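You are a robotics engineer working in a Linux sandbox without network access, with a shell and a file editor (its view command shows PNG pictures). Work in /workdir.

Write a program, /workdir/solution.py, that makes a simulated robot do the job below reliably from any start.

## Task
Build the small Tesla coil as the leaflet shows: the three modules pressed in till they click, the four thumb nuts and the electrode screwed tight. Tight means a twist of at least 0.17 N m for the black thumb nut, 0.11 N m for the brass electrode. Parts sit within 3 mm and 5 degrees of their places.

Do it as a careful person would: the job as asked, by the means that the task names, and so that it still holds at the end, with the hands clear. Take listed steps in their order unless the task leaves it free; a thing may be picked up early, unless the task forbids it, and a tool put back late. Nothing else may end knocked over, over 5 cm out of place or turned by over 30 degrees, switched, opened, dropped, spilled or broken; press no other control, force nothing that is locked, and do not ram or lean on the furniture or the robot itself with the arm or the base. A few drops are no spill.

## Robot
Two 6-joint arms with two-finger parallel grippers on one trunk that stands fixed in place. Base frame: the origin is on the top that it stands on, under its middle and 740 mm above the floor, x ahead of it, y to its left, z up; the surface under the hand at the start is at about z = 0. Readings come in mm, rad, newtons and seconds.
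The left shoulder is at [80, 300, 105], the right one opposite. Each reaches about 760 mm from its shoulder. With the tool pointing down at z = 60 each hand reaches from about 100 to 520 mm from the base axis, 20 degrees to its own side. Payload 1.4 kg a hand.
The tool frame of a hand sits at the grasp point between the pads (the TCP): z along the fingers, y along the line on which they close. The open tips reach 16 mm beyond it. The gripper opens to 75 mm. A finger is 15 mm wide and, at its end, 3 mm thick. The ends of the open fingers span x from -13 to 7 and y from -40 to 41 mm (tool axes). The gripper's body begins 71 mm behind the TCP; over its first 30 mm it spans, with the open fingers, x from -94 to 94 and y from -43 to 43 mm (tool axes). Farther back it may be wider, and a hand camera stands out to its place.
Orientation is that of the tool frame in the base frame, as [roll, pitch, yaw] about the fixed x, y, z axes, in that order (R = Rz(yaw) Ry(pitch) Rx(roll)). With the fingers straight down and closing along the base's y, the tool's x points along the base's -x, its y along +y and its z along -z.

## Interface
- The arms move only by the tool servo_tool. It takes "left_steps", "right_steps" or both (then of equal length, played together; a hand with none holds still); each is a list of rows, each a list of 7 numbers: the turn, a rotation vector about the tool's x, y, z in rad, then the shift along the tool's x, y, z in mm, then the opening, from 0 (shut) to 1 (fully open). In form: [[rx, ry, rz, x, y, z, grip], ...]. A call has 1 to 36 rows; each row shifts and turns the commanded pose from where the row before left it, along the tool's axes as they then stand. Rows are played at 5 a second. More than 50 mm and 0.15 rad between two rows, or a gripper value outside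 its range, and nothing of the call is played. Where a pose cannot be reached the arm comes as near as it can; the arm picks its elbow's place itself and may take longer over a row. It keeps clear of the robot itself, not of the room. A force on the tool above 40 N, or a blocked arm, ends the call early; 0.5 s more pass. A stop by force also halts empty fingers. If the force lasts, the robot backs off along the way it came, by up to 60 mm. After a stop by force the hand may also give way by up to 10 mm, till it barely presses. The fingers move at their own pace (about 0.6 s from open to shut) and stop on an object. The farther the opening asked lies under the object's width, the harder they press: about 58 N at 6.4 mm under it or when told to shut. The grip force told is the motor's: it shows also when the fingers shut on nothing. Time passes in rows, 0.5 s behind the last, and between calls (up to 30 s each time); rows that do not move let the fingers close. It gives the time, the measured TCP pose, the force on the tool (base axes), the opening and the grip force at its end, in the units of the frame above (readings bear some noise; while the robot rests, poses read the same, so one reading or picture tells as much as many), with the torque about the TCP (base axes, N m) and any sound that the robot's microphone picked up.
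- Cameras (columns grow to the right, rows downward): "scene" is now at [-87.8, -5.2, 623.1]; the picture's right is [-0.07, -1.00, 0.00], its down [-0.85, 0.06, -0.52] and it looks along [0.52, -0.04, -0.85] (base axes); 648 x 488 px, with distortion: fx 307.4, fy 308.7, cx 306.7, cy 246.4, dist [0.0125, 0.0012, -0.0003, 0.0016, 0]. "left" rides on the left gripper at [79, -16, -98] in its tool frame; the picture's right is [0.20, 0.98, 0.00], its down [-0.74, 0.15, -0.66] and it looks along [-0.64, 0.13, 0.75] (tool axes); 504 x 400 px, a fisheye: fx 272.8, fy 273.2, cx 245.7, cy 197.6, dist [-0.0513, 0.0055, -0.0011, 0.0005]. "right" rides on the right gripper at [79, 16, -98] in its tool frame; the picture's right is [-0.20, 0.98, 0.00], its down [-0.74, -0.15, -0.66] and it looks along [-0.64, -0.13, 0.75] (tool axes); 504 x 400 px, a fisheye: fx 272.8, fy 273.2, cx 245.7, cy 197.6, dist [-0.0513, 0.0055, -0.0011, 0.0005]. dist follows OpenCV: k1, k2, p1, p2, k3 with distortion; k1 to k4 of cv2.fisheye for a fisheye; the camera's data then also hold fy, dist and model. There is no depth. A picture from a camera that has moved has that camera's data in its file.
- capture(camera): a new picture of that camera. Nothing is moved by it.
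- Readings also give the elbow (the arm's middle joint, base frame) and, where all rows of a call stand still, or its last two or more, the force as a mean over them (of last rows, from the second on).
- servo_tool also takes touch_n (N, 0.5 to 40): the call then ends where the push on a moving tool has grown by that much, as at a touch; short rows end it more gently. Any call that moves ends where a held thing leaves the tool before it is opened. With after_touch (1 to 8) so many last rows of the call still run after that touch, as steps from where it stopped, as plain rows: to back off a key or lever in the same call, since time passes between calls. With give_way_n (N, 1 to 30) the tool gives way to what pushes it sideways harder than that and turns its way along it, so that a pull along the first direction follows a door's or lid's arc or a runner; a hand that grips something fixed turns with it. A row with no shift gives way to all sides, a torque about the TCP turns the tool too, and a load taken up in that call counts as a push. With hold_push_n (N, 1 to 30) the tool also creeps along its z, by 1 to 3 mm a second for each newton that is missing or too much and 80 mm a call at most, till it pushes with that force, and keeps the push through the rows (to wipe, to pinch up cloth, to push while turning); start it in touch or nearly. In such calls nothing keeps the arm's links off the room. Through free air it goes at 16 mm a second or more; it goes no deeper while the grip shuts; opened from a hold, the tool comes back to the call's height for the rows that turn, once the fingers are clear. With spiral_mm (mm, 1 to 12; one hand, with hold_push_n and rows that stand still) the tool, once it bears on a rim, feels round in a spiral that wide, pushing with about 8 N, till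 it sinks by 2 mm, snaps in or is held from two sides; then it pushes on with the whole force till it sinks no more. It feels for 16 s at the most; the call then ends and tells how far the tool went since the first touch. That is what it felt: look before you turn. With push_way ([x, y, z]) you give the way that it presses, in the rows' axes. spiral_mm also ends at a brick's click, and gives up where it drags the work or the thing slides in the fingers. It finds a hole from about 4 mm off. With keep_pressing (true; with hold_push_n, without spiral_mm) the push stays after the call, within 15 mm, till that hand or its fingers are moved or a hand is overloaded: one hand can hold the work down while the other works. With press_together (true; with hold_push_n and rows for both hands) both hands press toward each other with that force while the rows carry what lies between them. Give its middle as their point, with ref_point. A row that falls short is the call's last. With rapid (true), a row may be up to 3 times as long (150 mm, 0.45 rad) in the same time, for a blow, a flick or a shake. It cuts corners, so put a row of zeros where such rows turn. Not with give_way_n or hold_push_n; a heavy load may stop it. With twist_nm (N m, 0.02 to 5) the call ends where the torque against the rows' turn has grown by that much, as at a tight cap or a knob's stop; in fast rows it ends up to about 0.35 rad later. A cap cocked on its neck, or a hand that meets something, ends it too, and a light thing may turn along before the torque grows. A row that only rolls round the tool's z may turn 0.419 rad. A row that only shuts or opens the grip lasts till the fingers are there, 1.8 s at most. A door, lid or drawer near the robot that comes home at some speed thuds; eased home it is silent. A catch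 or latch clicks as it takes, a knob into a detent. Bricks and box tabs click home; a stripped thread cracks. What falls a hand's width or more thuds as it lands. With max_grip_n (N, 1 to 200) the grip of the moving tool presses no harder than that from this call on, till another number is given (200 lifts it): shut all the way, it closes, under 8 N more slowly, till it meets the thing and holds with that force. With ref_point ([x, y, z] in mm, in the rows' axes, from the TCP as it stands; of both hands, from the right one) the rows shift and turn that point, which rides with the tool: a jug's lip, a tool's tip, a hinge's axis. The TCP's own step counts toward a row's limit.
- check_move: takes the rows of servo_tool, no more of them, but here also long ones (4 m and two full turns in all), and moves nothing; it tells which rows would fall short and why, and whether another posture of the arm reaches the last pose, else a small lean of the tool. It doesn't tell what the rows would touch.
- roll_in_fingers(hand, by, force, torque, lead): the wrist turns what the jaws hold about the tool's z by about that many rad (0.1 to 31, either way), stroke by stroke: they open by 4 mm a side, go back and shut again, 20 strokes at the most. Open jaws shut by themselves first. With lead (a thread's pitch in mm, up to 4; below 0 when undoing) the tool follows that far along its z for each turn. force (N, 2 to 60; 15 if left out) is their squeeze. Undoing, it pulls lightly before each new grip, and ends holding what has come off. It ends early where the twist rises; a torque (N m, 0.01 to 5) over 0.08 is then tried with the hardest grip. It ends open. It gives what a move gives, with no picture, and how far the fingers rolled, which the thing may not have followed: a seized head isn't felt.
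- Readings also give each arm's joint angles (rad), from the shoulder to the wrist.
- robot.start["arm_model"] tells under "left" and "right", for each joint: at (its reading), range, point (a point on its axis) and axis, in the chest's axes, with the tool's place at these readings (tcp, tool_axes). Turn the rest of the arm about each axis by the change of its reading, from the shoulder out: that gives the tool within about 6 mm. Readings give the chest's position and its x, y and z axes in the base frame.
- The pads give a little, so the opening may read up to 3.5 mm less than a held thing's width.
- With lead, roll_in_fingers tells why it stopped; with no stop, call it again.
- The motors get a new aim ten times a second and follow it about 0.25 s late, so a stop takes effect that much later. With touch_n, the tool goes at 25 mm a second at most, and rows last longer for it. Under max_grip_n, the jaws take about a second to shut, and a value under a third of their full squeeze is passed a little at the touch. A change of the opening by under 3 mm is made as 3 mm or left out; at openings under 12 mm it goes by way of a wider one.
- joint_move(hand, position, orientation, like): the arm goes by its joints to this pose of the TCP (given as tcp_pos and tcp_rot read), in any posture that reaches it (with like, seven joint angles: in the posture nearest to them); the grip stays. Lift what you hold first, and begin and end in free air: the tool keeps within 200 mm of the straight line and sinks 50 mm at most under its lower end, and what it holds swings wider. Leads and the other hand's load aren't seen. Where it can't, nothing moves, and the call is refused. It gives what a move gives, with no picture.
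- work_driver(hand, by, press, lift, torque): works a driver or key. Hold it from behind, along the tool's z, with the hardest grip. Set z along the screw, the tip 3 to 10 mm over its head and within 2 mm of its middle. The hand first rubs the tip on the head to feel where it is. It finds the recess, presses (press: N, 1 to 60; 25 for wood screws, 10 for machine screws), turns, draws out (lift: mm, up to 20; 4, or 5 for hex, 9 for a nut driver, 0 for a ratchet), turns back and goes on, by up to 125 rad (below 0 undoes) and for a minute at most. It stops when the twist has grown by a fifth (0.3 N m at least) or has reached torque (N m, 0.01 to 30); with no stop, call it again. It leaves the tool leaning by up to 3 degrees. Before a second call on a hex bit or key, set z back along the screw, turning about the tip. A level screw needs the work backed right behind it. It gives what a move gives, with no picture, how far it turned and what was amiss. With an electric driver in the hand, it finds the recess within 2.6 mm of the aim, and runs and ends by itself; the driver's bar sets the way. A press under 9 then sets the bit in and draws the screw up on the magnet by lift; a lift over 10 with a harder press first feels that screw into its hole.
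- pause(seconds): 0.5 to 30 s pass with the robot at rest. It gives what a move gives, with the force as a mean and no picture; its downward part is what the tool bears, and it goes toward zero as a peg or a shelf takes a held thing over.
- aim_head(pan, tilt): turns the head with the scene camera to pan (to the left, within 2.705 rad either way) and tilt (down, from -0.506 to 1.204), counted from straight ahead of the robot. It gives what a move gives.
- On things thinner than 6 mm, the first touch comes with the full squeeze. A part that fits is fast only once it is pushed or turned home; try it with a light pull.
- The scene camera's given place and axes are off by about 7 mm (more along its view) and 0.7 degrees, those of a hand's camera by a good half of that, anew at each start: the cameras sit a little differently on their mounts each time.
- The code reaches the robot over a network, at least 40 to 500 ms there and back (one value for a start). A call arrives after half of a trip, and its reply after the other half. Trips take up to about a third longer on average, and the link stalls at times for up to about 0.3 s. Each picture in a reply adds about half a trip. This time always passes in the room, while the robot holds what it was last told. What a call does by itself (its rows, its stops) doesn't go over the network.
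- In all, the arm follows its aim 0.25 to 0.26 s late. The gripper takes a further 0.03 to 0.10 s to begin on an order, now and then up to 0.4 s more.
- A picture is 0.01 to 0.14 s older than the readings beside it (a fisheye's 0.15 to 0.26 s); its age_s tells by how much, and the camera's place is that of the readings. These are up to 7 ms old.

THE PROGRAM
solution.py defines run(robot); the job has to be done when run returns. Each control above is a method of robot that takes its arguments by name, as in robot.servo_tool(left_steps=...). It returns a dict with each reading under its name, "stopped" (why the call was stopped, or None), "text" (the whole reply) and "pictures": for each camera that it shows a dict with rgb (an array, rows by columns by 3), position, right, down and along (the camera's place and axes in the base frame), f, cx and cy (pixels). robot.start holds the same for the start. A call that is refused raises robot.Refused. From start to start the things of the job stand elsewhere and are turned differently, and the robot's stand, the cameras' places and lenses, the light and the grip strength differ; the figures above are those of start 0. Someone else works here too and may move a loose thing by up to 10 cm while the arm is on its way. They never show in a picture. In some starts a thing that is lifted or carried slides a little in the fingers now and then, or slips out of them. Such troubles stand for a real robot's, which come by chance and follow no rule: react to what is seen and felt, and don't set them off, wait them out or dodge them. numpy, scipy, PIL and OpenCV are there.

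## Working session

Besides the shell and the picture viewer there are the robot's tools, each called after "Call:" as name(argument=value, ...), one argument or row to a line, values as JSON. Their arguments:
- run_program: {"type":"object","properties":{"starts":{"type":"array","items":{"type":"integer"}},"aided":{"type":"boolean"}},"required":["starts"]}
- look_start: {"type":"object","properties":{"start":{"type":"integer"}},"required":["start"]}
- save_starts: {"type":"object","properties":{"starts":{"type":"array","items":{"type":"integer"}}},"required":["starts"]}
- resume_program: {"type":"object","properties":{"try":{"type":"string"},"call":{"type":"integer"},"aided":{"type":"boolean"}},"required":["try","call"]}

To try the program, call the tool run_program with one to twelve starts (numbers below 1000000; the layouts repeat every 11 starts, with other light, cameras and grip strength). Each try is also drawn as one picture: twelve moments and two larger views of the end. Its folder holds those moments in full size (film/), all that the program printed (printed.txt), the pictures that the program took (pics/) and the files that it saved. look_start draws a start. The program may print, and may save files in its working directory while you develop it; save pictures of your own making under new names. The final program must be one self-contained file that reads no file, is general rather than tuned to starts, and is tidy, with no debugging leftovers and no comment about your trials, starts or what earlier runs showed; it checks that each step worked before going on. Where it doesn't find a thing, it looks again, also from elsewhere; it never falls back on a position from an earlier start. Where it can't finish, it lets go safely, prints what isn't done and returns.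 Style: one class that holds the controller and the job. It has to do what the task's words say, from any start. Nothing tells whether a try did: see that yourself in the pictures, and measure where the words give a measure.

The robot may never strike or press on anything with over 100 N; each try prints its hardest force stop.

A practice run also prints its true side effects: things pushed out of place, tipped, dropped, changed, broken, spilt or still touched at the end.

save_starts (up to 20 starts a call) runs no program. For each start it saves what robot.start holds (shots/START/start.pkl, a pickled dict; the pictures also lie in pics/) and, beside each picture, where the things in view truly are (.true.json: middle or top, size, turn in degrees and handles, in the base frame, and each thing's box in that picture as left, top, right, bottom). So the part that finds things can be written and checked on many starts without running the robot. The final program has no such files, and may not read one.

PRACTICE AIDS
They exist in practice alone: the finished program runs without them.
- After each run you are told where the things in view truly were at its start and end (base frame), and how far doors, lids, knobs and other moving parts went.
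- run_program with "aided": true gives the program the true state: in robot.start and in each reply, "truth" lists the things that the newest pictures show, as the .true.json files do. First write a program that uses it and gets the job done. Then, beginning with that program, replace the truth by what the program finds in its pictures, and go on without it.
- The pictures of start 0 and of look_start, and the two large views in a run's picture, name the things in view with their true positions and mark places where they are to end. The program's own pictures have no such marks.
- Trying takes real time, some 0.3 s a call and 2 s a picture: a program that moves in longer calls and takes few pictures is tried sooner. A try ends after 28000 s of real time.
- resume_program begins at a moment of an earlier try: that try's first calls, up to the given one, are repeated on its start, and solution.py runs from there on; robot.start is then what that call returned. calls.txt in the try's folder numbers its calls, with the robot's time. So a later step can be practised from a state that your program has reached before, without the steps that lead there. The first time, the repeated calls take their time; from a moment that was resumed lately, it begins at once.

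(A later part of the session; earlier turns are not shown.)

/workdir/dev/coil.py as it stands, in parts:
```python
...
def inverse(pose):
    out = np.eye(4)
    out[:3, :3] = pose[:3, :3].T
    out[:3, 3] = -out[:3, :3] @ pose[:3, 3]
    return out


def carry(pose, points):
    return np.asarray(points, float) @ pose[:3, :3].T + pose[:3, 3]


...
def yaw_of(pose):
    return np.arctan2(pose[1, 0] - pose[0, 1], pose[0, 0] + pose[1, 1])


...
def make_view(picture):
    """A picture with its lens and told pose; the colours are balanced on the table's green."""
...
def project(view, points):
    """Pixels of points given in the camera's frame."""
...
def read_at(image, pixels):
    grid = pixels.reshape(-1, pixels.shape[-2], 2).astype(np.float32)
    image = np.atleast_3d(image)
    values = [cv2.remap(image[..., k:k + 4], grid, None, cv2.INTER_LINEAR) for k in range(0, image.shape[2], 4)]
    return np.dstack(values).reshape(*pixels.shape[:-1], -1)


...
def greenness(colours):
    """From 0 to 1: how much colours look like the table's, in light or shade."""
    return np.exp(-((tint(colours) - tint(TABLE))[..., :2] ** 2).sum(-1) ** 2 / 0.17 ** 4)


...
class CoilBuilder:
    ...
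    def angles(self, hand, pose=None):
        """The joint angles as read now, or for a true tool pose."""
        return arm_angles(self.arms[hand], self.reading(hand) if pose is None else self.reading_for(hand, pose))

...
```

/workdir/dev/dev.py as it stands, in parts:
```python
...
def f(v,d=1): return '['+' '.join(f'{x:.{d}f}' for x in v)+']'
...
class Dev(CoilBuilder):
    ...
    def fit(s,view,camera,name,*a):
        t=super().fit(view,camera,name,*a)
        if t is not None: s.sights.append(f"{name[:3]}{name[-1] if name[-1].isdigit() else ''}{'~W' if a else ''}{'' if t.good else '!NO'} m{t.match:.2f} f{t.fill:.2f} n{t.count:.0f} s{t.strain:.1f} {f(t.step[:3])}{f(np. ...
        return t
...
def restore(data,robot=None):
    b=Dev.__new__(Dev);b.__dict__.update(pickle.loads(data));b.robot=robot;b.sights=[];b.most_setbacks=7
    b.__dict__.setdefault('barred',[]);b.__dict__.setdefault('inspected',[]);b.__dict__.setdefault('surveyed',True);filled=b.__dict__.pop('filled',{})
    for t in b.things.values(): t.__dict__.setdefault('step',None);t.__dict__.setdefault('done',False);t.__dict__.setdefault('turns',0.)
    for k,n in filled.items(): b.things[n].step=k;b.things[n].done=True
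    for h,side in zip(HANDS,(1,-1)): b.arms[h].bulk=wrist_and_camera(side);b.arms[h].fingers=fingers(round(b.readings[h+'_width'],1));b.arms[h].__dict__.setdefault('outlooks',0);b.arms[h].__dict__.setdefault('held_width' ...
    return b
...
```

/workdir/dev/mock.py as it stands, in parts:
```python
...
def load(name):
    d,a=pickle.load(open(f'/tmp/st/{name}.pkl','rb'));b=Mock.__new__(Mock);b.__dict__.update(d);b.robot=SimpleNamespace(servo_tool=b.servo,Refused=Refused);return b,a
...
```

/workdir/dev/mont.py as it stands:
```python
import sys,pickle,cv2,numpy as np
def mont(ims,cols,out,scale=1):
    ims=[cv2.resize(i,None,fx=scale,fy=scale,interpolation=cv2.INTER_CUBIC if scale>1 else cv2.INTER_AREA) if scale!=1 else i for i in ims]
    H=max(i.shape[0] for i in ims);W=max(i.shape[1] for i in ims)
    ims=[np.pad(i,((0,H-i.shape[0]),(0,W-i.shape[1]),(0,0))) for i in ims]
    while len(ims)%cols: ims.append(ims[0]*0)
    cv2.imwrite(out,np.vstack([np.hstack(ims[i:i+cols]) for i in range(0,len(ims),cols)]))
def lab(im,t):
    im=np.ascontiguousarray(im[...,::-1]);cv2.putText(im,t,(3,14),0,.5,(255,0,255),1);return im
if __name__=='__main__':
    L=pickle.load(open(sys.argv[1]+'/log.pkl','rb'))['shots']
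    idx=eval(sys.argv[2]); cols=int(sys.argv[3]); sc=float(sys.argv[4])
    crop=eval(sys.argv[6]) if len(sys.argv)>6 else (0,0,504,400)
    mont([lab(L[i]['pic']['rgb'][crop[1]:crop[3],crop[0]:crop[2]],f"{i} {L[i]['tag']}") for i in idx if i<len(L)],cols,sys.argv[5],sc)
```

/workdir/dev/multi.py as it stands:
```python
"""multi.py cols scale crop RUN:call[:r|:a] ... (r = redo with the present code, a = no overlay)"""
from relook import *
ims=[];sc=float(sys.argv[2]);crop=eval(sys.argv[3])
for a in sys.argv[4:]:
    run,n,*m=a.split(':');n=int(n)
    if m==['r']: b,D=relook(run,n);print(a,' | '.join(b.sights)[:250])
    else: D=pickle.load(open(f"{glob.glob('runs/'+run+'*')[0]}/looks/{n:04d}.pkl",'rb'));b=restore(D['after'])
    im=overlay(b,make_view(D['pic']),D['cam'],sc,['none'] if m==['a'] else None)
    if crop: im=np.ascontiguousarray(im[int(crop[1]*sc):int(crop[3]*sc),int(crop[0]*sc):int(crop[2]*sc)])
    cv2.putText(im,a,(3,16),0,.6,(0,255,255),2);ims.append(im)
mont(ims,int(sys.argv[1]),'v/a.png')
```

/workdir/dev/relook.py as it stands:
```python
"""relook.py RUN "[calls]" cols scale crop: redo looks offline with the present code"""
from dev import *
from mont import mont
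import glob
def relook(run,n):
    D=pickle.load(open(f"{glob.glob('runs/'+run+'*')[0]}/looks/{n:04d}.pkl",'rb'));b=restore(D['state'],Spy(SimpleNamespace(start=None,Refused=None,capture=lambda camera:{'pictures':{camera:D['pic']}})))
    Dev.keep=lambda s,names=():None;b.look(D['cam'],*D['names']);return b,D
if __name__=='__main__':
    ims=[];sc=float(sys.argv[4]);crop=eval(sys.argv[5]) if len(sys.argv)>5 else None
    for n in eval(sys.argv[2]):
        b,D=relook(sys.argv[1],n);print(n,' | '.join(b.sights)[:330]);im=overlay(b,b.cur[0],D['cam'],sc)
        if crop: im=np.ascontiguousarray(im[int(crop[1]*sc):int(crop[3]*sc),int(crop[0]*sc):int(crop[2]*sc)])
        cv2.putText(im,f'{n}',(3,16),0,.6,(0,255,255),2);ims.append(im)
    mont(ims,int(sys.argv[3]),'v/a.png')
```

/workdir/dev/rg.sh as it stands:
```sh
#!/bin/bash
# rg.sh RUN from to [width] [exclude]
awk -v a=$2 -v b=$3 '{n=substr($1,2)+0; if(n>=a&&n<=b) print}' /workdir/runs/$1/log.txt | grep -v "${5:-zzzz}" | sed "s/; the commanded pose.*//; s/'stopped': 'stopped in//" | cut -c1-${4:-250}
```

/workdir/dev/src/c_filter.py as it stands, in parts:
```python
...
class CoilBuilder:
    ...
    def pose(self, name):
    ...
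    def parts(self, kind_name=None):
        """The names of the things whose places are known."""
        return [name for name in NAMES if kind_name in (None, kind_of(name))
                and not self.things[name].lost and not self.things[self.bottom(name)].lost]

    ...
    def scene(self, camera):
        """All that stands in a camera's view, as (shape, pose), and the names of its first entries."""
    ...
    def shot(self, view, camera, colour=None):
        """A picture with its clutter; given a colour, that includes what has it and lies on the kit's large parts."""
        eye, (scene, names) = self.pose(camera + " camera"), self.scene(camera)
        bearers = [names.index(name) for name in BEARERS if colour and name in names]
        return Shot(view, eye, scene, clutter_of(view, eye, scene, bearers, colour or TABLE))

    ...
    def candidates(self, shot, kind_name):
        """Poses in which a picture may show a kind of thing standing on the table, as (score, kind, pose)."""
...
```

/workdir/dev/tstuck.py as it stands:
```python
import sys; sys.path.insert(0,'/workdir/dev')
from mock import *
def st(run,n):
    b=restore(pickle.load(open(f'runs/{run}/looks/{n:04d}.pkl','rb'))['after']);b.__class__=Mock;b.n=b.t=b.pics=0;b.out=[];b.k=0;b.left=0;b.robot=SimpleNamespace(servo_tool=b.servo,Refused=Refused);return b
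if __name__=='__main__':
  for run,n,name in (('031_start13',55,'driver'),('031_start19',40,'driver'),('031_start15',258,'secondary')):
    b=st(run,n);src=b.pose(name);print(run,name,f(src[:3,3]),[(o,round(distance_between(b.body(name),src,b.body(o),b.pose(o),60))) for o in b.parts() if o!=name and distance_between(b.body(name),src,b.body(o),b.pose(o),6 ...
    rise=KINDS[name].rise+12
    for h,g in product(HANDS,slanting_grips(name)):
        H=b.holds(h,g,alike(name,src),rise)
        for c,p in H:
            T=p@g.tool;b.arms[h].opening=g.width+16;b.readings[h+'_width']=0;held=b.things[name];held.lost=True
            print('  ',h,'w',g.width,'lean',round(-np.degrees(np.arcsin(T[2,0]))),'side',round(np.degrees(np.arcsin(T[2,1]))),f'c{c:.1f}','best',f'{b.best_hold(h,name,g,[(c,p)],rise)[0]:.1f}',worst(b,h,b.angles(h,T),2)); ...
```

View /workdir/v/a.png

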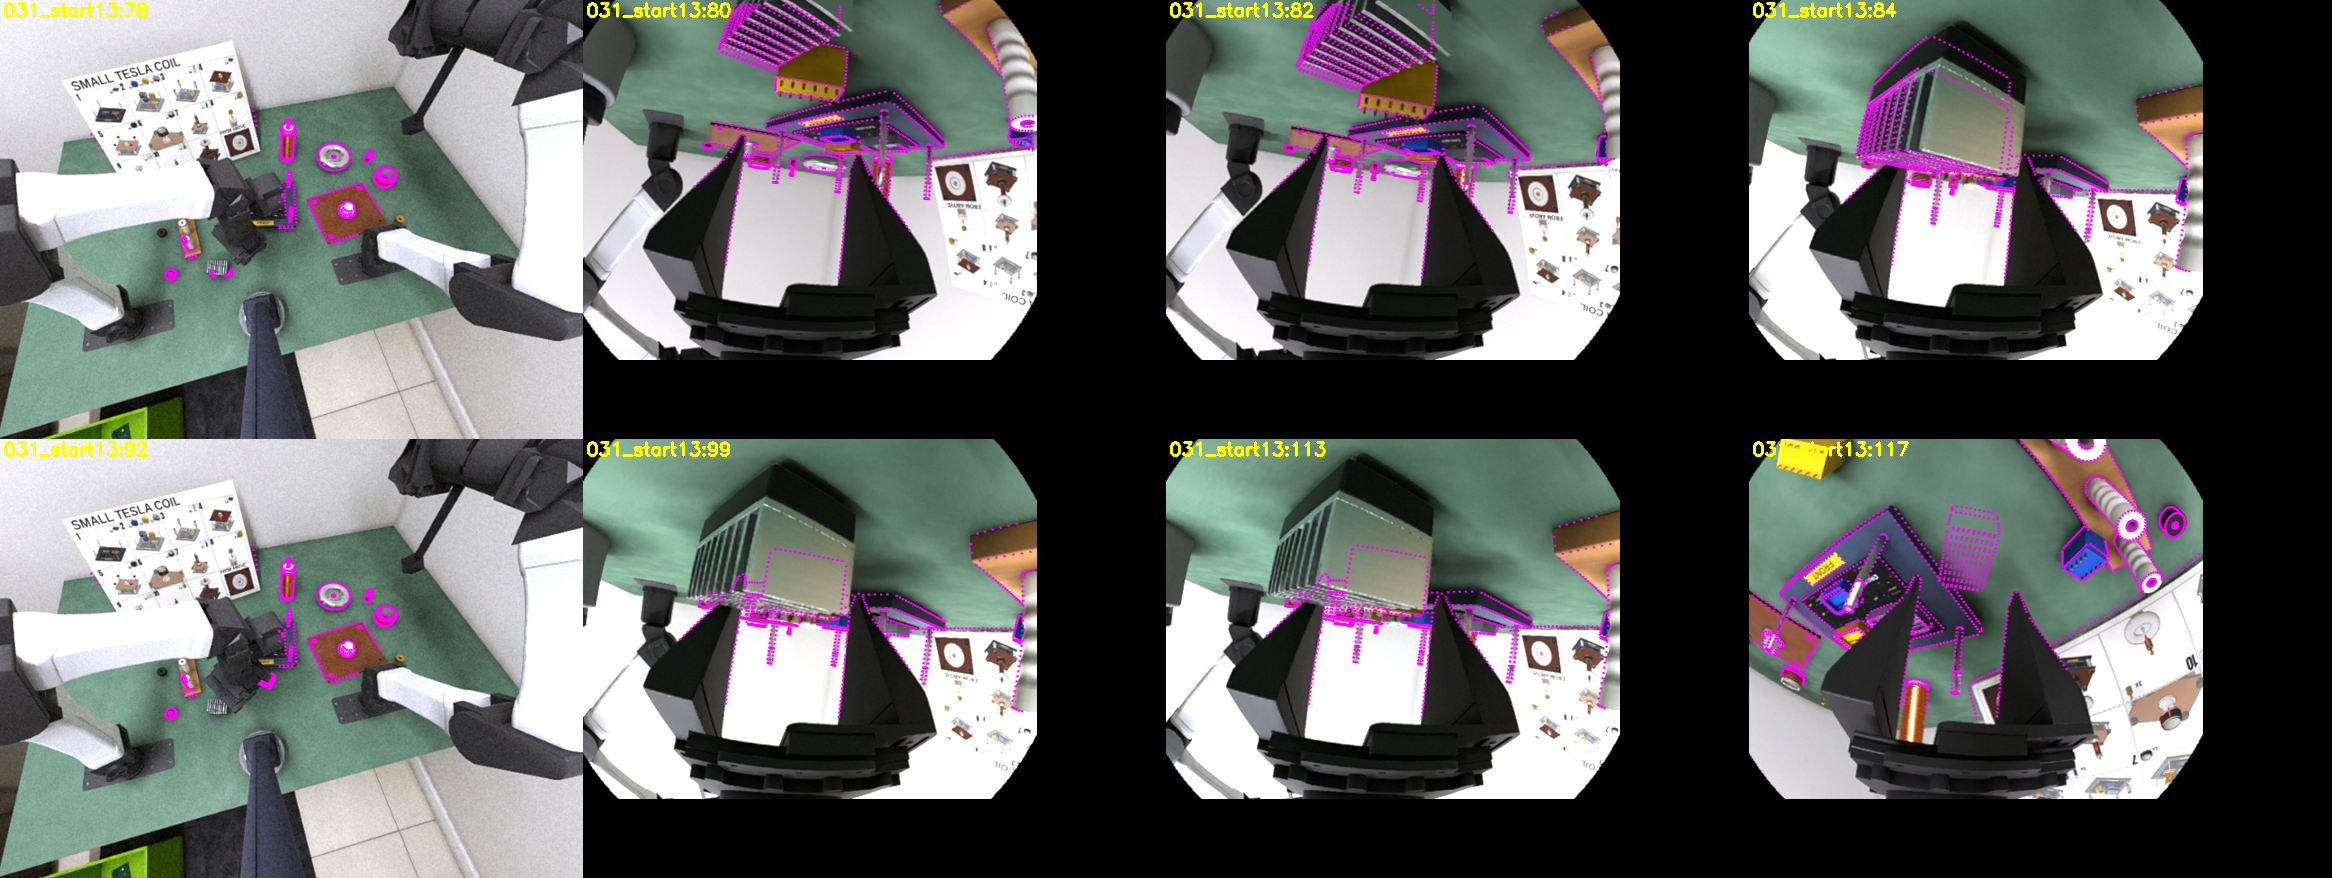

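```bash
cd /workdir; bash dev/rg.sh 031_start13 85 93 260; cat > /tmp/q.py <<'E'
import sys; sys.path.insert(0,'/workdir/dev')
from relook import *
for n in (3,78,84,87,89,91,92):
    P=f'runs/031_start13/looks/{n:04d}.pkl'
    if not os.path.exists(P): continue
    D=pickle.load(open(P,'rb'))
    a,b=restore(D['state']),restore(D['after']);print(n,D['cam'],f(a.pose('bridge')[:3,3]),f(b.pose('bridge')[:3,3]),np.degrees(yaw_of(b.pose('bridge'))).round(),[t['centre'] for t in D['truth'] if NM.get(t['name'])=='bridge'])
D=pickle.load(open('runs/031_start13/looks/0092.pkl','rb'));b=restore(D['state']);v=make_view(D['pic'])
t=b.fit(v,'scene','bridge');print(t.match,t.fill,t.strain,t.count,f(t.step[:3]))
b.things['bridge'].lost=True
for s,k,p in sorted(b.candidates(b.shot(v,'scene'),'bridge'),key=lambda h:-h[0]): print(round(s,2),f(p[:3,3]),np.degrees(yaw_of(p)).round())
E
python3 /tmp/q.py; python3 dev/multi.py 2 3.5 "(150,150,400,330)" 031_start13:78 031_start13:92
```

```text
#85 t251 servo l 3  d [2.9 -1.9 25.0][-0.2 -0.1 -0.3] miss [2.7 -2.1 0.1] F [-0 -1 -2] M [-0.04 -0.03 0.05] w 62.3 g 0.1 
#86 t256 servo l 18  d [101.8 269.5 369.1][-19.5 -28.7 68.3] miss [-1.7 0.7 2.1] F [0 -2 -4] M [0.01 -0.09 0.08] w 62.3 g 0.0 
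#88 t263 servo l 31  d [-99.2 -274.9 -334.8][-19.4 79.0 25.2] miss [1.3 -2.1 -0.9] F [-0 2 1] M [-0.01 0.01 -0.04] w 62.3 g 0.1 
#89 t263 LOOK left : lef m0.67 f0.00 n139 s0.6 [-0.0 -0.0 0.0][0.0 0.0 -0.0] | bas m0.62 f0.90 n467 s2.3 [0.2 1.3 -1.5][0.0 0.5 0.3] | rac m0.65 f0.89 n58 s1.0 [-0.5 0.1 -0.1][-0.0 -0.0 0.1] | ins2 m0.77 f0.92 n83 s1.0 [-0.2 -0.0 -0.3][0.0 -0.1 0.0]
#90 t270 servo l 28  d [-1.3 1.0 -2.3][-7.1 -2.1 -178.8] miss [-0.8 2.1 1.4] F [0 -1 1] M [-0.03 0.04 0.02] w 62.3 g 0.1 
#91 t270 LOOK left : lef m0.87 f0.01 n117 s0.3 [0.0 -0.0 0.0][0.0 -0.0 0.0] | rac m0.48 f0.48 n22 s0.6 [-0.8 0.1 0.1][0.0 0.0 0.0] | bas m0.60 f0.91 n600 s2.4 [0.1 -0.8 2.6][-0.1 -0.0 -0.2] | dec m0.67 f0.95 n164 s2.3 [-0.0 -0.3 1.3][-0.1 0.1 -0.0]
#91 t270 RECOG tank [177 33 11] ('[173 34 15]', 'z', '[0.00 -0.00 -1.00]') 13s TRUE [([174.0, 35.0, 17.0], 180)]
#91 t270 LOOK left : 
#91 t270 SEARCH missing [] found [('tank', '[173 34 34]')]
#92 t270 LOOK scene : bri!NO m0.19 f0.45 n40 s0.1 [0.1 -0.1 0.0]
#92 t270 PLAN tank None 0.1s
#92 t270 PLAN tank None 0.1s
#92 t270 PLAN tank ('left', '1.2', 'lean', 135, 'w', 40, '[-65 -23 140 18 3 2]', '[27 18 119 76 35 -37]') 0.2s
#93 t295 servo l 15  d [-5.4 9.8 -5.8][-44.1 14.8 77.7] miss [-0.8 0.4 -1.3] F [2 -2 2] M [0.08 -0.01 -0.04] w 62.3 g 0.0 
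78 scene [133.7 73.9 0.0] [133.7 73.9 0.0] -101.0 [[136.0, 82.0, 17.0]]
84 left [133.6 74.0 0.0] [133.6 74.0 0.0] -101.0 [[136.0, 82.0, 17.0]]
89 left [133.6 74.0 0.0] [133.7 74.1 0.0] -101.0 [[136.0, 82.0, 17.0]]
91 left [133.7 74.1 0.0] [133.6 74.1 0.0] -101.0 [[136.0, 82.0, 17.0]]
92 scene [133.6 74.1 0.0] [182.9 -47.4 0.0] -130.0 [[136.0, 82.0, 17.0]]
0.18730220368579614 0.4503013860950426 0.1194448331088152 39.69999999999999 [0.1 -0.1 0.0]
0.25 [182.9 -47.4 0.0] -130.0
0.23 [129.3 30.6 0.0] 145.0
0.21 [139.3 545.3 0.0] -56.0
0.21 [125.4 26.5 0.0] -41.0
0.21 [137.9 44.4 0.0] -150.0
0.21 [140.3 544.2 0.0] -50.0
0.21 [142.3 539.4 -0.0] -63.0
0.2 [148.1 538.4 -0.0] -92.0
0.2 [143.3 541.4 0.0] -85.0
0.2 [143.6 550.8 0.0] -135.0
0.19 [145.1 542.9 0.0] -83.0
0.19 [127.0 25.5 0.0] -32.0
0.19 [138.0 544.4 0.0] -142.0
0.18 [186.5 -52.8 0.0] -145.0
0.18 [179.6 -53.1 0.0] -118.0
0.17 [185.2 -59.3 0.0] 177.0
0.08 [669.3 -552.2 0.0] -11.0
0.08 [668.0 -556.4 0.0] -38.0
0.07 [667.3 -556.0 0.0] -118.0
0.07 [667.1 -544.3 0.0] -114.0
```

View /workdir/v/a.png

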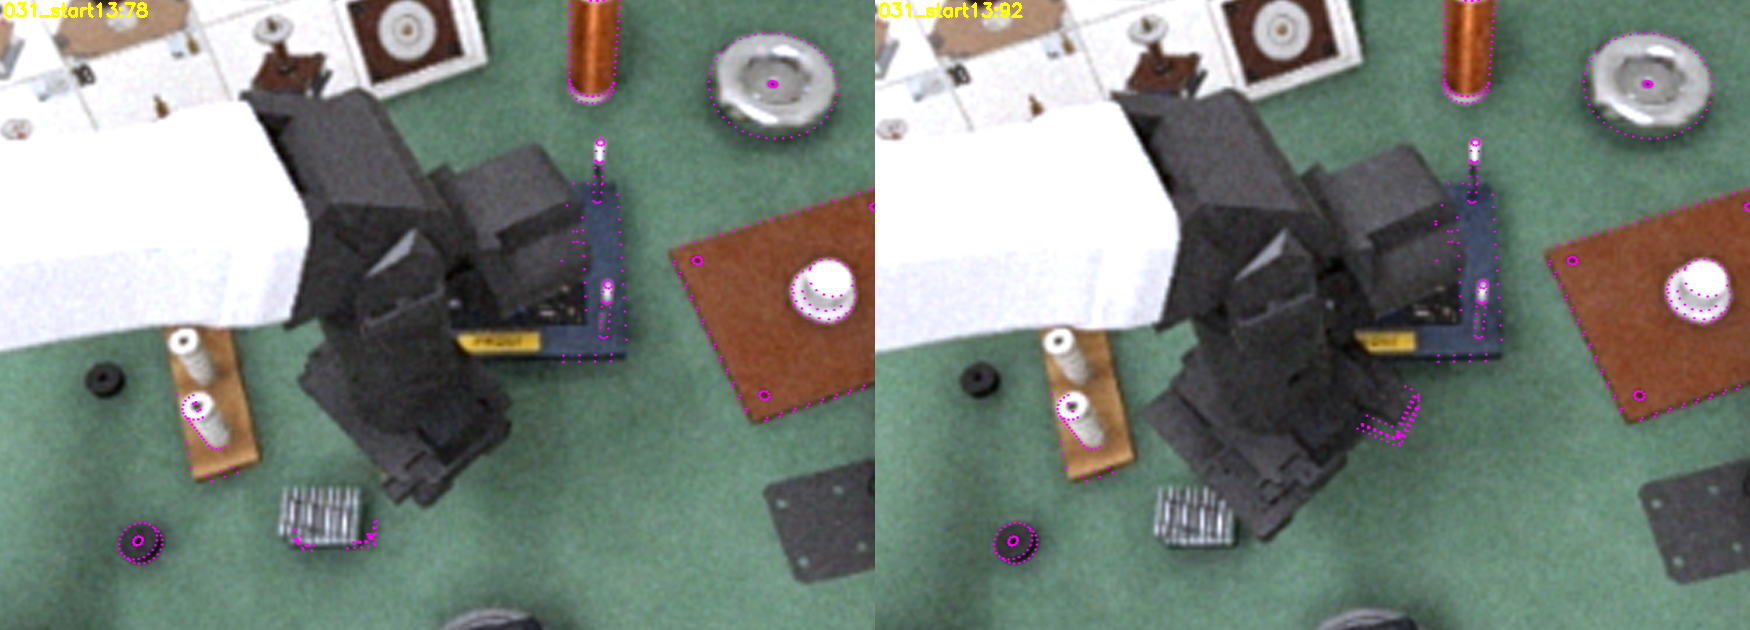

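```bash
cd /workdir; cat dev/drops.py; ls runs/031_start18/pics | head -8; ls runs/031_start18/pics | wc -l; cat runs/031_start18/pics/$(ls runs/031_start18/pics | grep scene.json | head -1) | head -c 600; echo; bash dev/rg.sh 031_start18 134 232 150 "LOOK" | cut -c1-170 | grep -v "RECOG" | awk 'NR<8 || /Setback|stop|SEARCH|force/' | head -50; head -5 runs/031_start18/calls.txt
```

```text
"""The drop cases of run 029: (run, name, scene call, close calls, true centre, yaw, tilt)."""
from relook import *
import re
def cases():
    out=[]
    for run in sorted(glob.glob('/workdir/runs/029_start*')):
        for l in open(run+'/log.txt'):
            m=re.match(r'#(\d+) t\d+ DROP (\w+(?: \d)?) (\[.*?\]) (.*)',l)
            if m: out.append(SimpleNamespace(run=run,n=int(m[1]),name=m[2],truth=eval(m[4]),close=[],before=np.array(m[3][1:-1].split(),float)))
            m=re.match(r'#(\d+) t\d+ CLOSE',l)
            if m: out[-1].close.append(int(m[1]))
    return out
def look(c,n):
    D=pickle.load(open(f'{c.run}/looks/{n:04d}.pkl','rb'));b=restore(D['after']);cam=D['cam']
    b.robot=SimpleNamespace(capture=lambda camera:{'pictures':{cam:D['pic']}},n=n,truth=None,pic=None)
    return b,CoilBuilder.capture(b,cam),cam
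if __name__=='__main__':
    ims=[]
    for c in cases():
        if not c.close or kind_of(c.name) not in sys.argv[1].split(','): continue
        for n in [c.n]+c.close:
            b,v,cam=look(c,n);p=project(v,carry(inverse(b.pose(cam+' camera')),c.truth[0][0]));S=int(sys.argv[2])//(3 if cam=='scene' else 1)
            im=cv2.getRectSubPix((255*np.clip(v.rgb/255,0,1)**.7).astype(np.uint8),(S,S),tuple(map(float,p)));im=cv2.resize(im,(260,260),interpolation=cv2.INTER_CUBIC)[...,::-1].copy()
            cv2.putText(im,f'{c.run[-2:]} {n} t{c.truth[0][2]["tilt"]}',(3,14),0,.5,(0,255,255),1);ims.append(im)
    mont(ims,6,'/workdir/v/a.png')
000_left.json
000_left.png
000_right.json
000_right.png
000_scene.json
000_scene.png
002_scene.json
002_scene.png
488
{"position": [-90.1, 15.2, 622.3], "right": [0.2132, -0.977, 0.0], "down": [-0.8407, -0.1835, -0.5095], "along": [0.4978, 0.1086, -0.8605], "f": 337.8, "cx": 306.7, "cy": 246.4, "fy": 339.2, "dist": [0.0125, 0.0012, -0.0003, 0.0016, 0], "model": "radial", "age_s": 0.041}
#134 t348 servo l 2  d [0.7 0.1 29.5][-0.1 0.2 -0.0] miss [0.6 0.2 -2.2] F [-0 0 -3] M [0.03 -0.04 0.02] w 23.5 g 54.1 
#134 t348 DROP nut 3 row 11
#135 t353 servo l 15  d [-6.2 -256.2 80.1][0.2 -6.4 -37.4] miss [-0.8 -0.1 0.8] F [1 0 -0] M [-0.03 -0.06 -0.02] w 0.0 g 41.3 {'heard': 'thud'}
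#135 t353 Setback: the nut 3 slipped out of the fingers.
#136 t354 servo l 3  d [0.0 0.8 25.9][-0.2 -0.2 -0.0] miss [-0.0 0.9 0.9] F [-3 0 -2] M [0.01 -0.04 0.00] w 13.9 g 0.0 
#137 t358 servo l 15  d [-104.8 144.3 261.3][-14.3 -48.7 29.4] miss [1.2 0.4 1.1] F [0 0 -1] M [-0.04 -0.02 -0.02] w 13.9 g 0.0 
#138 t358 SEARCH missing ['nut 3'] found []
#148 t389 SEARCH missing ['nut 3'] found []
#154 t411 SEARCH missing ['nut 3'] found []
#157 t427 SEARCH missing ['nut 3'] found []
#159 t431 SEARCH missing ['nut 3'] found []
#173 t480 SEARCH missing ['nut 3'] found []
#182 t539 SEARCH missing ['nut 3'] found []
#185 t556 SEARCH missing ['nut 3'] found []
#196 t601 SEARCH missing ['nut 3'] found []
#202 t622 SEARCH missing ['nut 3'] found []
#205 t640 SEARCH missing ['nut 3'] found []
#207 t644 SEARCH missing ['nut 3'] found []
#208 t648 Setback: the right hand did not get through.
#210 t656 Setback: the right hand did not get through.
#214 t665 Setback: the right hand did not get through.
#223 t690 SEARCH missing ['nut 3'] found []
#226 t707 Setback: the right hand did not get through.
#228 t714 Setback: the right hand did not get through.
#229 t716 SEARCH missing ['nut 3'] found []
#230 t717 Setback: the right hand did not get through.
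1 4.1 s servo_tool
2 4.3 s capture
3 26.4 s servo_tool
4 26.6 s capture
5 30.8 s servo_tool
```

```bash
cd /workdir; bash dev/rg.sh 031_start18 205 231 330 "RECOG" | grep -v LOOK | cut -c1-330; cat > /tmp/q.py <<'E'
import sys; sys.path.insert(0,'/workdir/dev')
from tstuck import *
b=st('031_start18',207);print({h:(f(b.pose(h)[:3,3],0),f(np.degrees(b.angles(h)),0)) for h in HANDS}, f(np.degrees(b.arms['right'].low),0),f(np.degrees(b.arms['right'].high),0))
for n in b.parts(): print(n,f(b.pose(n)[:3,3],0),end='; ')
E
python3 /tmp/q.py
```

```text
#205 t640 SEARCH missing ['nut 3'] found []
#206 t644 servo r 11  d [100.6 -198.3 -2.0][-0.5 0.3 -50.9] miss [-0.5 0.9 -0.3] F [-2 -0 -1] M [-0.01 0.02 0.03] w 75.1 g 0.0 
#207 t644 SEARCH missing ['nut 3'] found []
#208 t648 servo r 11  d [-30.2 -115.5 1.4][5.2 -1.3 -26.1] miss [64.9 84.1 4.2] F [5 8 1] M [0.06 -0.01 0.09] w 75.1 g 0.0 { row 9 (right hand): the arm was blocked (forearm on something outside)
#208 t648 Setback: the right hand did not get through.
#209 t649 servo r 3  d [-15.1 4.5 23.5][0.9 3.5 -0.6] miss [-14.8 4.1 -1.4] F [-2 7 -5] M [0.10 0.28 0.02] w 75.1 g 0.1 {' something, up to 21 N': '', 'e, trunk or arm so far': '39 N', 'stops so far': 1}
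#210 t656 servo r 30  d [-128.7 345.4 -40.6][-10.7 -4.7 168.6] miss [18.6 -8.5 -17.2] F [-1 0 0] M [0.00 -0.01 -0.01] w 75.1 g 0.1 {' something, up to 14 N': '', 'e, trunk or arm so far': '39 N', 'stops so far': 1}
#210 t656 Setback: the right hand did not get through.
#211 t658 servo r 3  d [0.0 -0.4 23.7][0.2 -0.1 -0.0] miss [0.3 -0.0 -1.3] F [-0 1 0] M [0.02 -0.02 -0.02] w 75.1 g 0.0 {'e, trunk or arm so far': '39 N', 'stops so far': 1}
#212 t662 servo r 19  d [168.0 -306.1 -3.3][2.5 1.5 -79.1] miss [2.3 0.6 1.9] F [-3 0 -2] M [-0.04 0.00 0.01] w 75.1 g 0.0 {'e, trunk or arm so far': '39 N', 'stops so far': 1}
#214 t665 servo r 6  d [18.7 -54.6 -32.3][-0.5 0.4 -3.5] miss [1.9 76.5 42.9] F [4 2 3] M [-0.29 0.17 -0.09] w 75.1 g 0.0 { row 5 (right hand): the force on the tool passed its limit at 42 N (the readings are from after the', 'e, trunk or arm so far': '39 N', 'stops so far': '2, the hardest at 42 N'}
#214 t665 Setback: the right hand did not get through.
#215 t666 servo r 3  d [0.2 1.3 22.6][0.1 -0.1 0.5] miss [0.6 1.0 -2.4] F [-0 0 -2] M [-0.08 -0.08 -0.11] w 75.1 g 0.0 {'e, trunk or arm so far': '39 N', 'stops so far': '2, the hardest at 42 N'}
#216 t669 servo r 10  d [74.1 134.3 -62.4][-0.4 0.5 30.3] miss [-2.4 -1.7 2.5] F [-1 0 2] M [0.00 0.06 0.02] w 75.1 g 0.0 {'e, trunk or arm so far': '39 N', 'stops so far': '2, the hardest at 42 N'}
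#218 t675 servo r 22  d [4.3 0.8 -7.7][6.1 -4.6 -90.1] miss [1.3 0.7 -0.4] F [-4 0 -1] M [-0.04 -0.01 0.02] w 75.1 g 0.0 {'e, trunk or arm so far': '39 N', 'stops so far': '2, the hardest at 42 N'}
#220 t684 servo r 16  d [17.4 17.9 -2.4][5.1 -4.0 -89.4] miss [-2.3 1.2 -1.5] F [1 1 0] M [-0.02 0.00 0.02] w 75.1 g 0.0 {'e, trunk or arm so far': '39 N', 'stops so far': '2, the hardest at 42 N'}
#222 t690 servo r 26  d [6.7 -0.2 8.5][-11.5 8.9 178.2] miss [1.4 -1.6 2.1] F [-4 -1 -1] M [0.00 -0.06 -0.03] w 75.1 g 0.1 {'e, trunk or arm so far': '39 N', 'stops so far': '2, the hardest at 42 N'}
#223 t690 SEARCH missing ['nut 3'] found []
#224 t704 servo r 36  d [-130.1 42.7 66.4][11.2 -6.3 -151.1] miss [0.4 -0.8 -0.7] F [3 -0 2] M [-0.01 -0.02 0.02] w 75.1 g 0.0 {'e, trunk or arm so far': '39 N', 'stops so far': '2, the hardest at 42 N'}
#226 t707 servo r 12  d [-33.1 -170.7 -40.1][-0.3 2.3 1.5] miss [86.7 97.6 33.3] F [1 2 1] M [0.04 -0.03 -0.01] w 75.1 g 0.1 { row 9 (right hand): the arm was blocked (forearm on something outside)
#226 t707 Setback: the right hand did not get through.
#227 t708 servo r 3  d [-1.2 0.7 23.7][0.1 0.4 0.0] miss [-1.0 0.5 -1.3] F [-1 1 -2] M [0.02 -0.01 -0.01] w 75.1 g 0.0 {'n something, up to 7 N': '', 'e, trunk or arm so far': '39 N', 'stops so far': '3, the hardest at 42 N'}
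#228 t714 servo r 24  d [-11.8 -52.6 -45.8][7.9 7.5 97.5] miss [-52.3 36.9 5.8] F [6 32 16] M [-4.73 1.56 -2.49] w 75.1 g 0.2 {' something, up to 17 N': '', 'e, trunk or arm so far': '39 N', 'stops so far': '3, the hardest at 42 N'}
#228 t714 Setback: the right hand did not get through.
#229 t716 servo r 3  d [7.4 13.7 13.9][6.2 -3.5 1.7] miss [7.6 13.5 -11.1] F [-12 23 -6] M [-2.13 -1.66 -2.75] w 75.1 g 0.0 {'e, trunk or arm so far': '39 N', 'stops so far': '3, the hardest at 42 N'}
#229 t716 SEARCH missing ['nut 3'] found []
#230 t717 servo r 36  d [-9.6 12.0 5.8][4.2 2.1 -1.4] miss [86.5 95.3 -38.3] F [2 2 2] M [0.22 0.25 -0.04] w 75.1 g 0.0 { row 4 (right hand): the force on the tool passed its limit at 40 N (the readings are from after the', ' something, up to 41 N': '', 'e, trunk or arm so far': '39 N', 'stops so far': '4, the hardest at 42 N'}
#230 t717 Setback: the right hand did not get through.
#231 t718 servo r 3  d [0.8 -4.4 21.9][-1.3 -0.5 1.1] miss [1.0 -4.6 -3.1] F [0 3 -3] M [0.14 0.14 0.00] w 75.1 g 0.0 {' something, up to 11 N': '', 'e, trunk or arm so far': '39 N', 'stops so far': '4, the hardest at 42 N'}
{'left': ('[276 299 419]', '[-1 -39 74 69 -3 -0]'), 'right': ('[303 -299 153]', '[3 3 82 92 3 -1]')} [-148 -88 -12 -74 -88 -118] [173 118 161 102 88 118]
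leaflet [546 329 0]; base [266 120 -0]; deck [266 120 63]; rack [261 364 0]; toroid [426 -80 -0]; secondary [459 64 -0]; primary [387 -264 -0]; tank [225 299 0]; driver [404 134 -0]; bridge [146 241 -0]; insulator 1 [193 58 14]; insulator 2 [222 204 13]; insulator 3 [337 181 13]; insulator 4 [309 35 14]; electrode [346 -192 -0]; collar [283 -230 -0]; nut 1 [182 426 0]; nut 2 [263 432 0]; nut 4 [344 431 0]; 
```

```bash
cd /workdir; ls shots | tr '\n' ' '; python3 - <<'E'
import cv2,numpy as np,glob
ims=[]
for k in range(12):
    p=glob.glob(f'runs/004_start{k}/pics/*scene.png');p.sort();im=cv2.imread(p[1]);cv2.putText(im,str(k),(5,25),0,1,(0,255,255),2);ims.append(cv2.resize(im,None,fx=.75,fy=.75))
cv2.imwrite('v/a.png',np.vstack([np.hstack(ims[i:i+4]) for i in (0,4,8)]))
E
```

```text
0 1 10 2 3 4 5 6 7 8 9 
```

View /workdir/v/a.png

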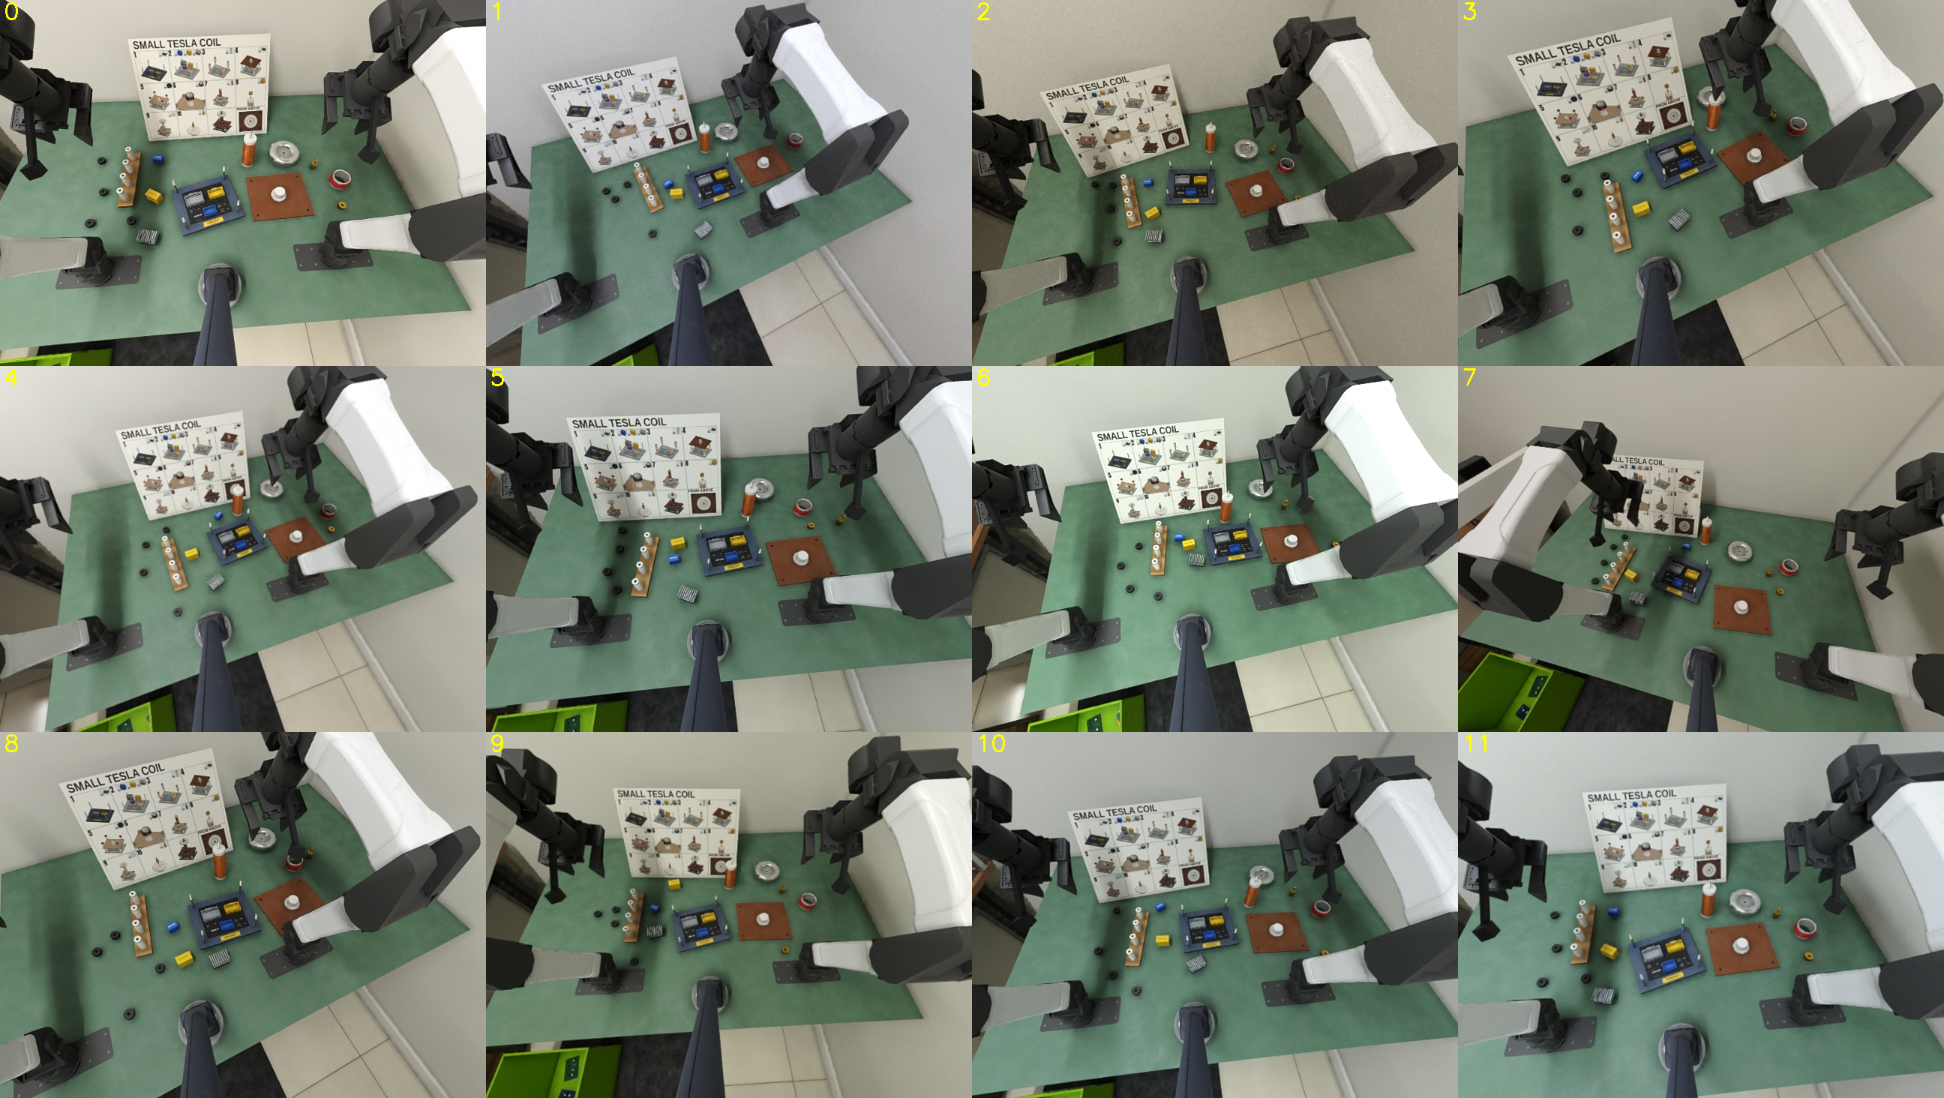

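```bash
cd /workdir; cat dev/layouts.py; cat > /tmp/q.py <<'E'
import sys; sys.path.insert(0,'/workdir/dev')
from dev import *
from mont import mont
ims=[]
for k in range(11):
    S=pickle.load(open(f'shots/{k}/start.pkl','rb'));v=make_view(S['pictures']['scene'])
    xs,ys=np.arange(1000,-400,-4.),np.arange(1000,-1000,-4.);g=np.stack([*np.meshgrid(xs,ys,indexing='ij'),np.zeros((len(xs),len(ys)))],-1)
    P=project(v,carry(inverse(v.pose),g));im=np.clip(read_at(v.rgb,P),0,255).astype(np.uint8)[...,::-1].copy()
    gr=greenness(read_at(v.rgb,P))>.5;im[gr]=im[gr]//2+np.uint8((0,100,0))
    for x in range(-200,1000,200): cv2.line(im,(0,(1000-x)//4),(500,(1000-x)//4),(255,0,255) if x else (0,0,255),1)
    for y in range(-800,1000,200): cv2.line(im,((1000-y)//4,0),((1000-y)//4,350),(255,0,255) if y else (0,0,255),1)
    cv2.putText(im,str(k),(5,25),0,1,(0,255,255),2);ims.append(im)
mont(ims,4,'v/a.png')
E
python3 /tmp/q.py
```

```text
"""Builders with the layouts entered (found by the scene search in run 004)."""
from dev import *
def find(s):
    D=pickle.load(open(f'/workdir/runs/004_start{s}/log.pkl','rb'));L=D['shots'];b=CoilBuilder(SimpleNamespace(start=D['start']))
    T={(NM[t['name']],*t['centre'][:2]):t['yaw'] for x in L for t in x['r']['truth']};t0=time.time();o=[]
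    for q in (L[1],L[2],L[3]):
        b.readings.update(q['r']);b.search_missing(make_view(q['pic']),'scene');o.append(b.missing())
        if not b.missing(): break
    for n in b.parts():
        k=kind_of(n);p=b.pose(n);c=[(np.hypot(x-p[0,3],y-p[1,3]),np.degrees(wrap(np.radians(yw)-yaw_of(p)))) for (kk,x,y),yw in T.items() if kk==k]
        if not c: o.append(f'{n}{f(p[:2,3],0)}')
        elif min(c)[0]>16 or KINDS[k].turn and abs((min(c)[1]+90)%180-90)>4: o.append(f'{n}!{f(min(c),0)}{f(p[:2,3],0)}')
    print(s,f'{time.time()-t0:.0f}s',*o,flush=True)
    pickle.dump((D['start']|{'pictures':{k:v for k,v in D['start']['pictures'].items()}},{n:b.pose(n) for n in b.parts() if b.things[n].parent is None}),open(f'/workdir/dev/lay{s}.pkl','wb'))
def layout(s):
    start,P=pickle.load(open(f'/workdir/dev/lay{s}.pkl','rb'));b=CoilBuilder(SimpleNamespace(start=start))
    for n,p in P.items(): b.add(n,kind_of(n),None,p,np.zeros(6))
    for h in HANDS: put(b,h,b.rest_pose(h))
    return b
def put(b,h,p): b.readings[h+'_tcp_pos']=p[:3,3];b.readings[h+'_tcp_rot']=Rotation.from_matrix(p[:3,:3]).as_euler('xyz')
if __name__=='__main__':
    for s in eval(sys.argv[1]): find(s)
```

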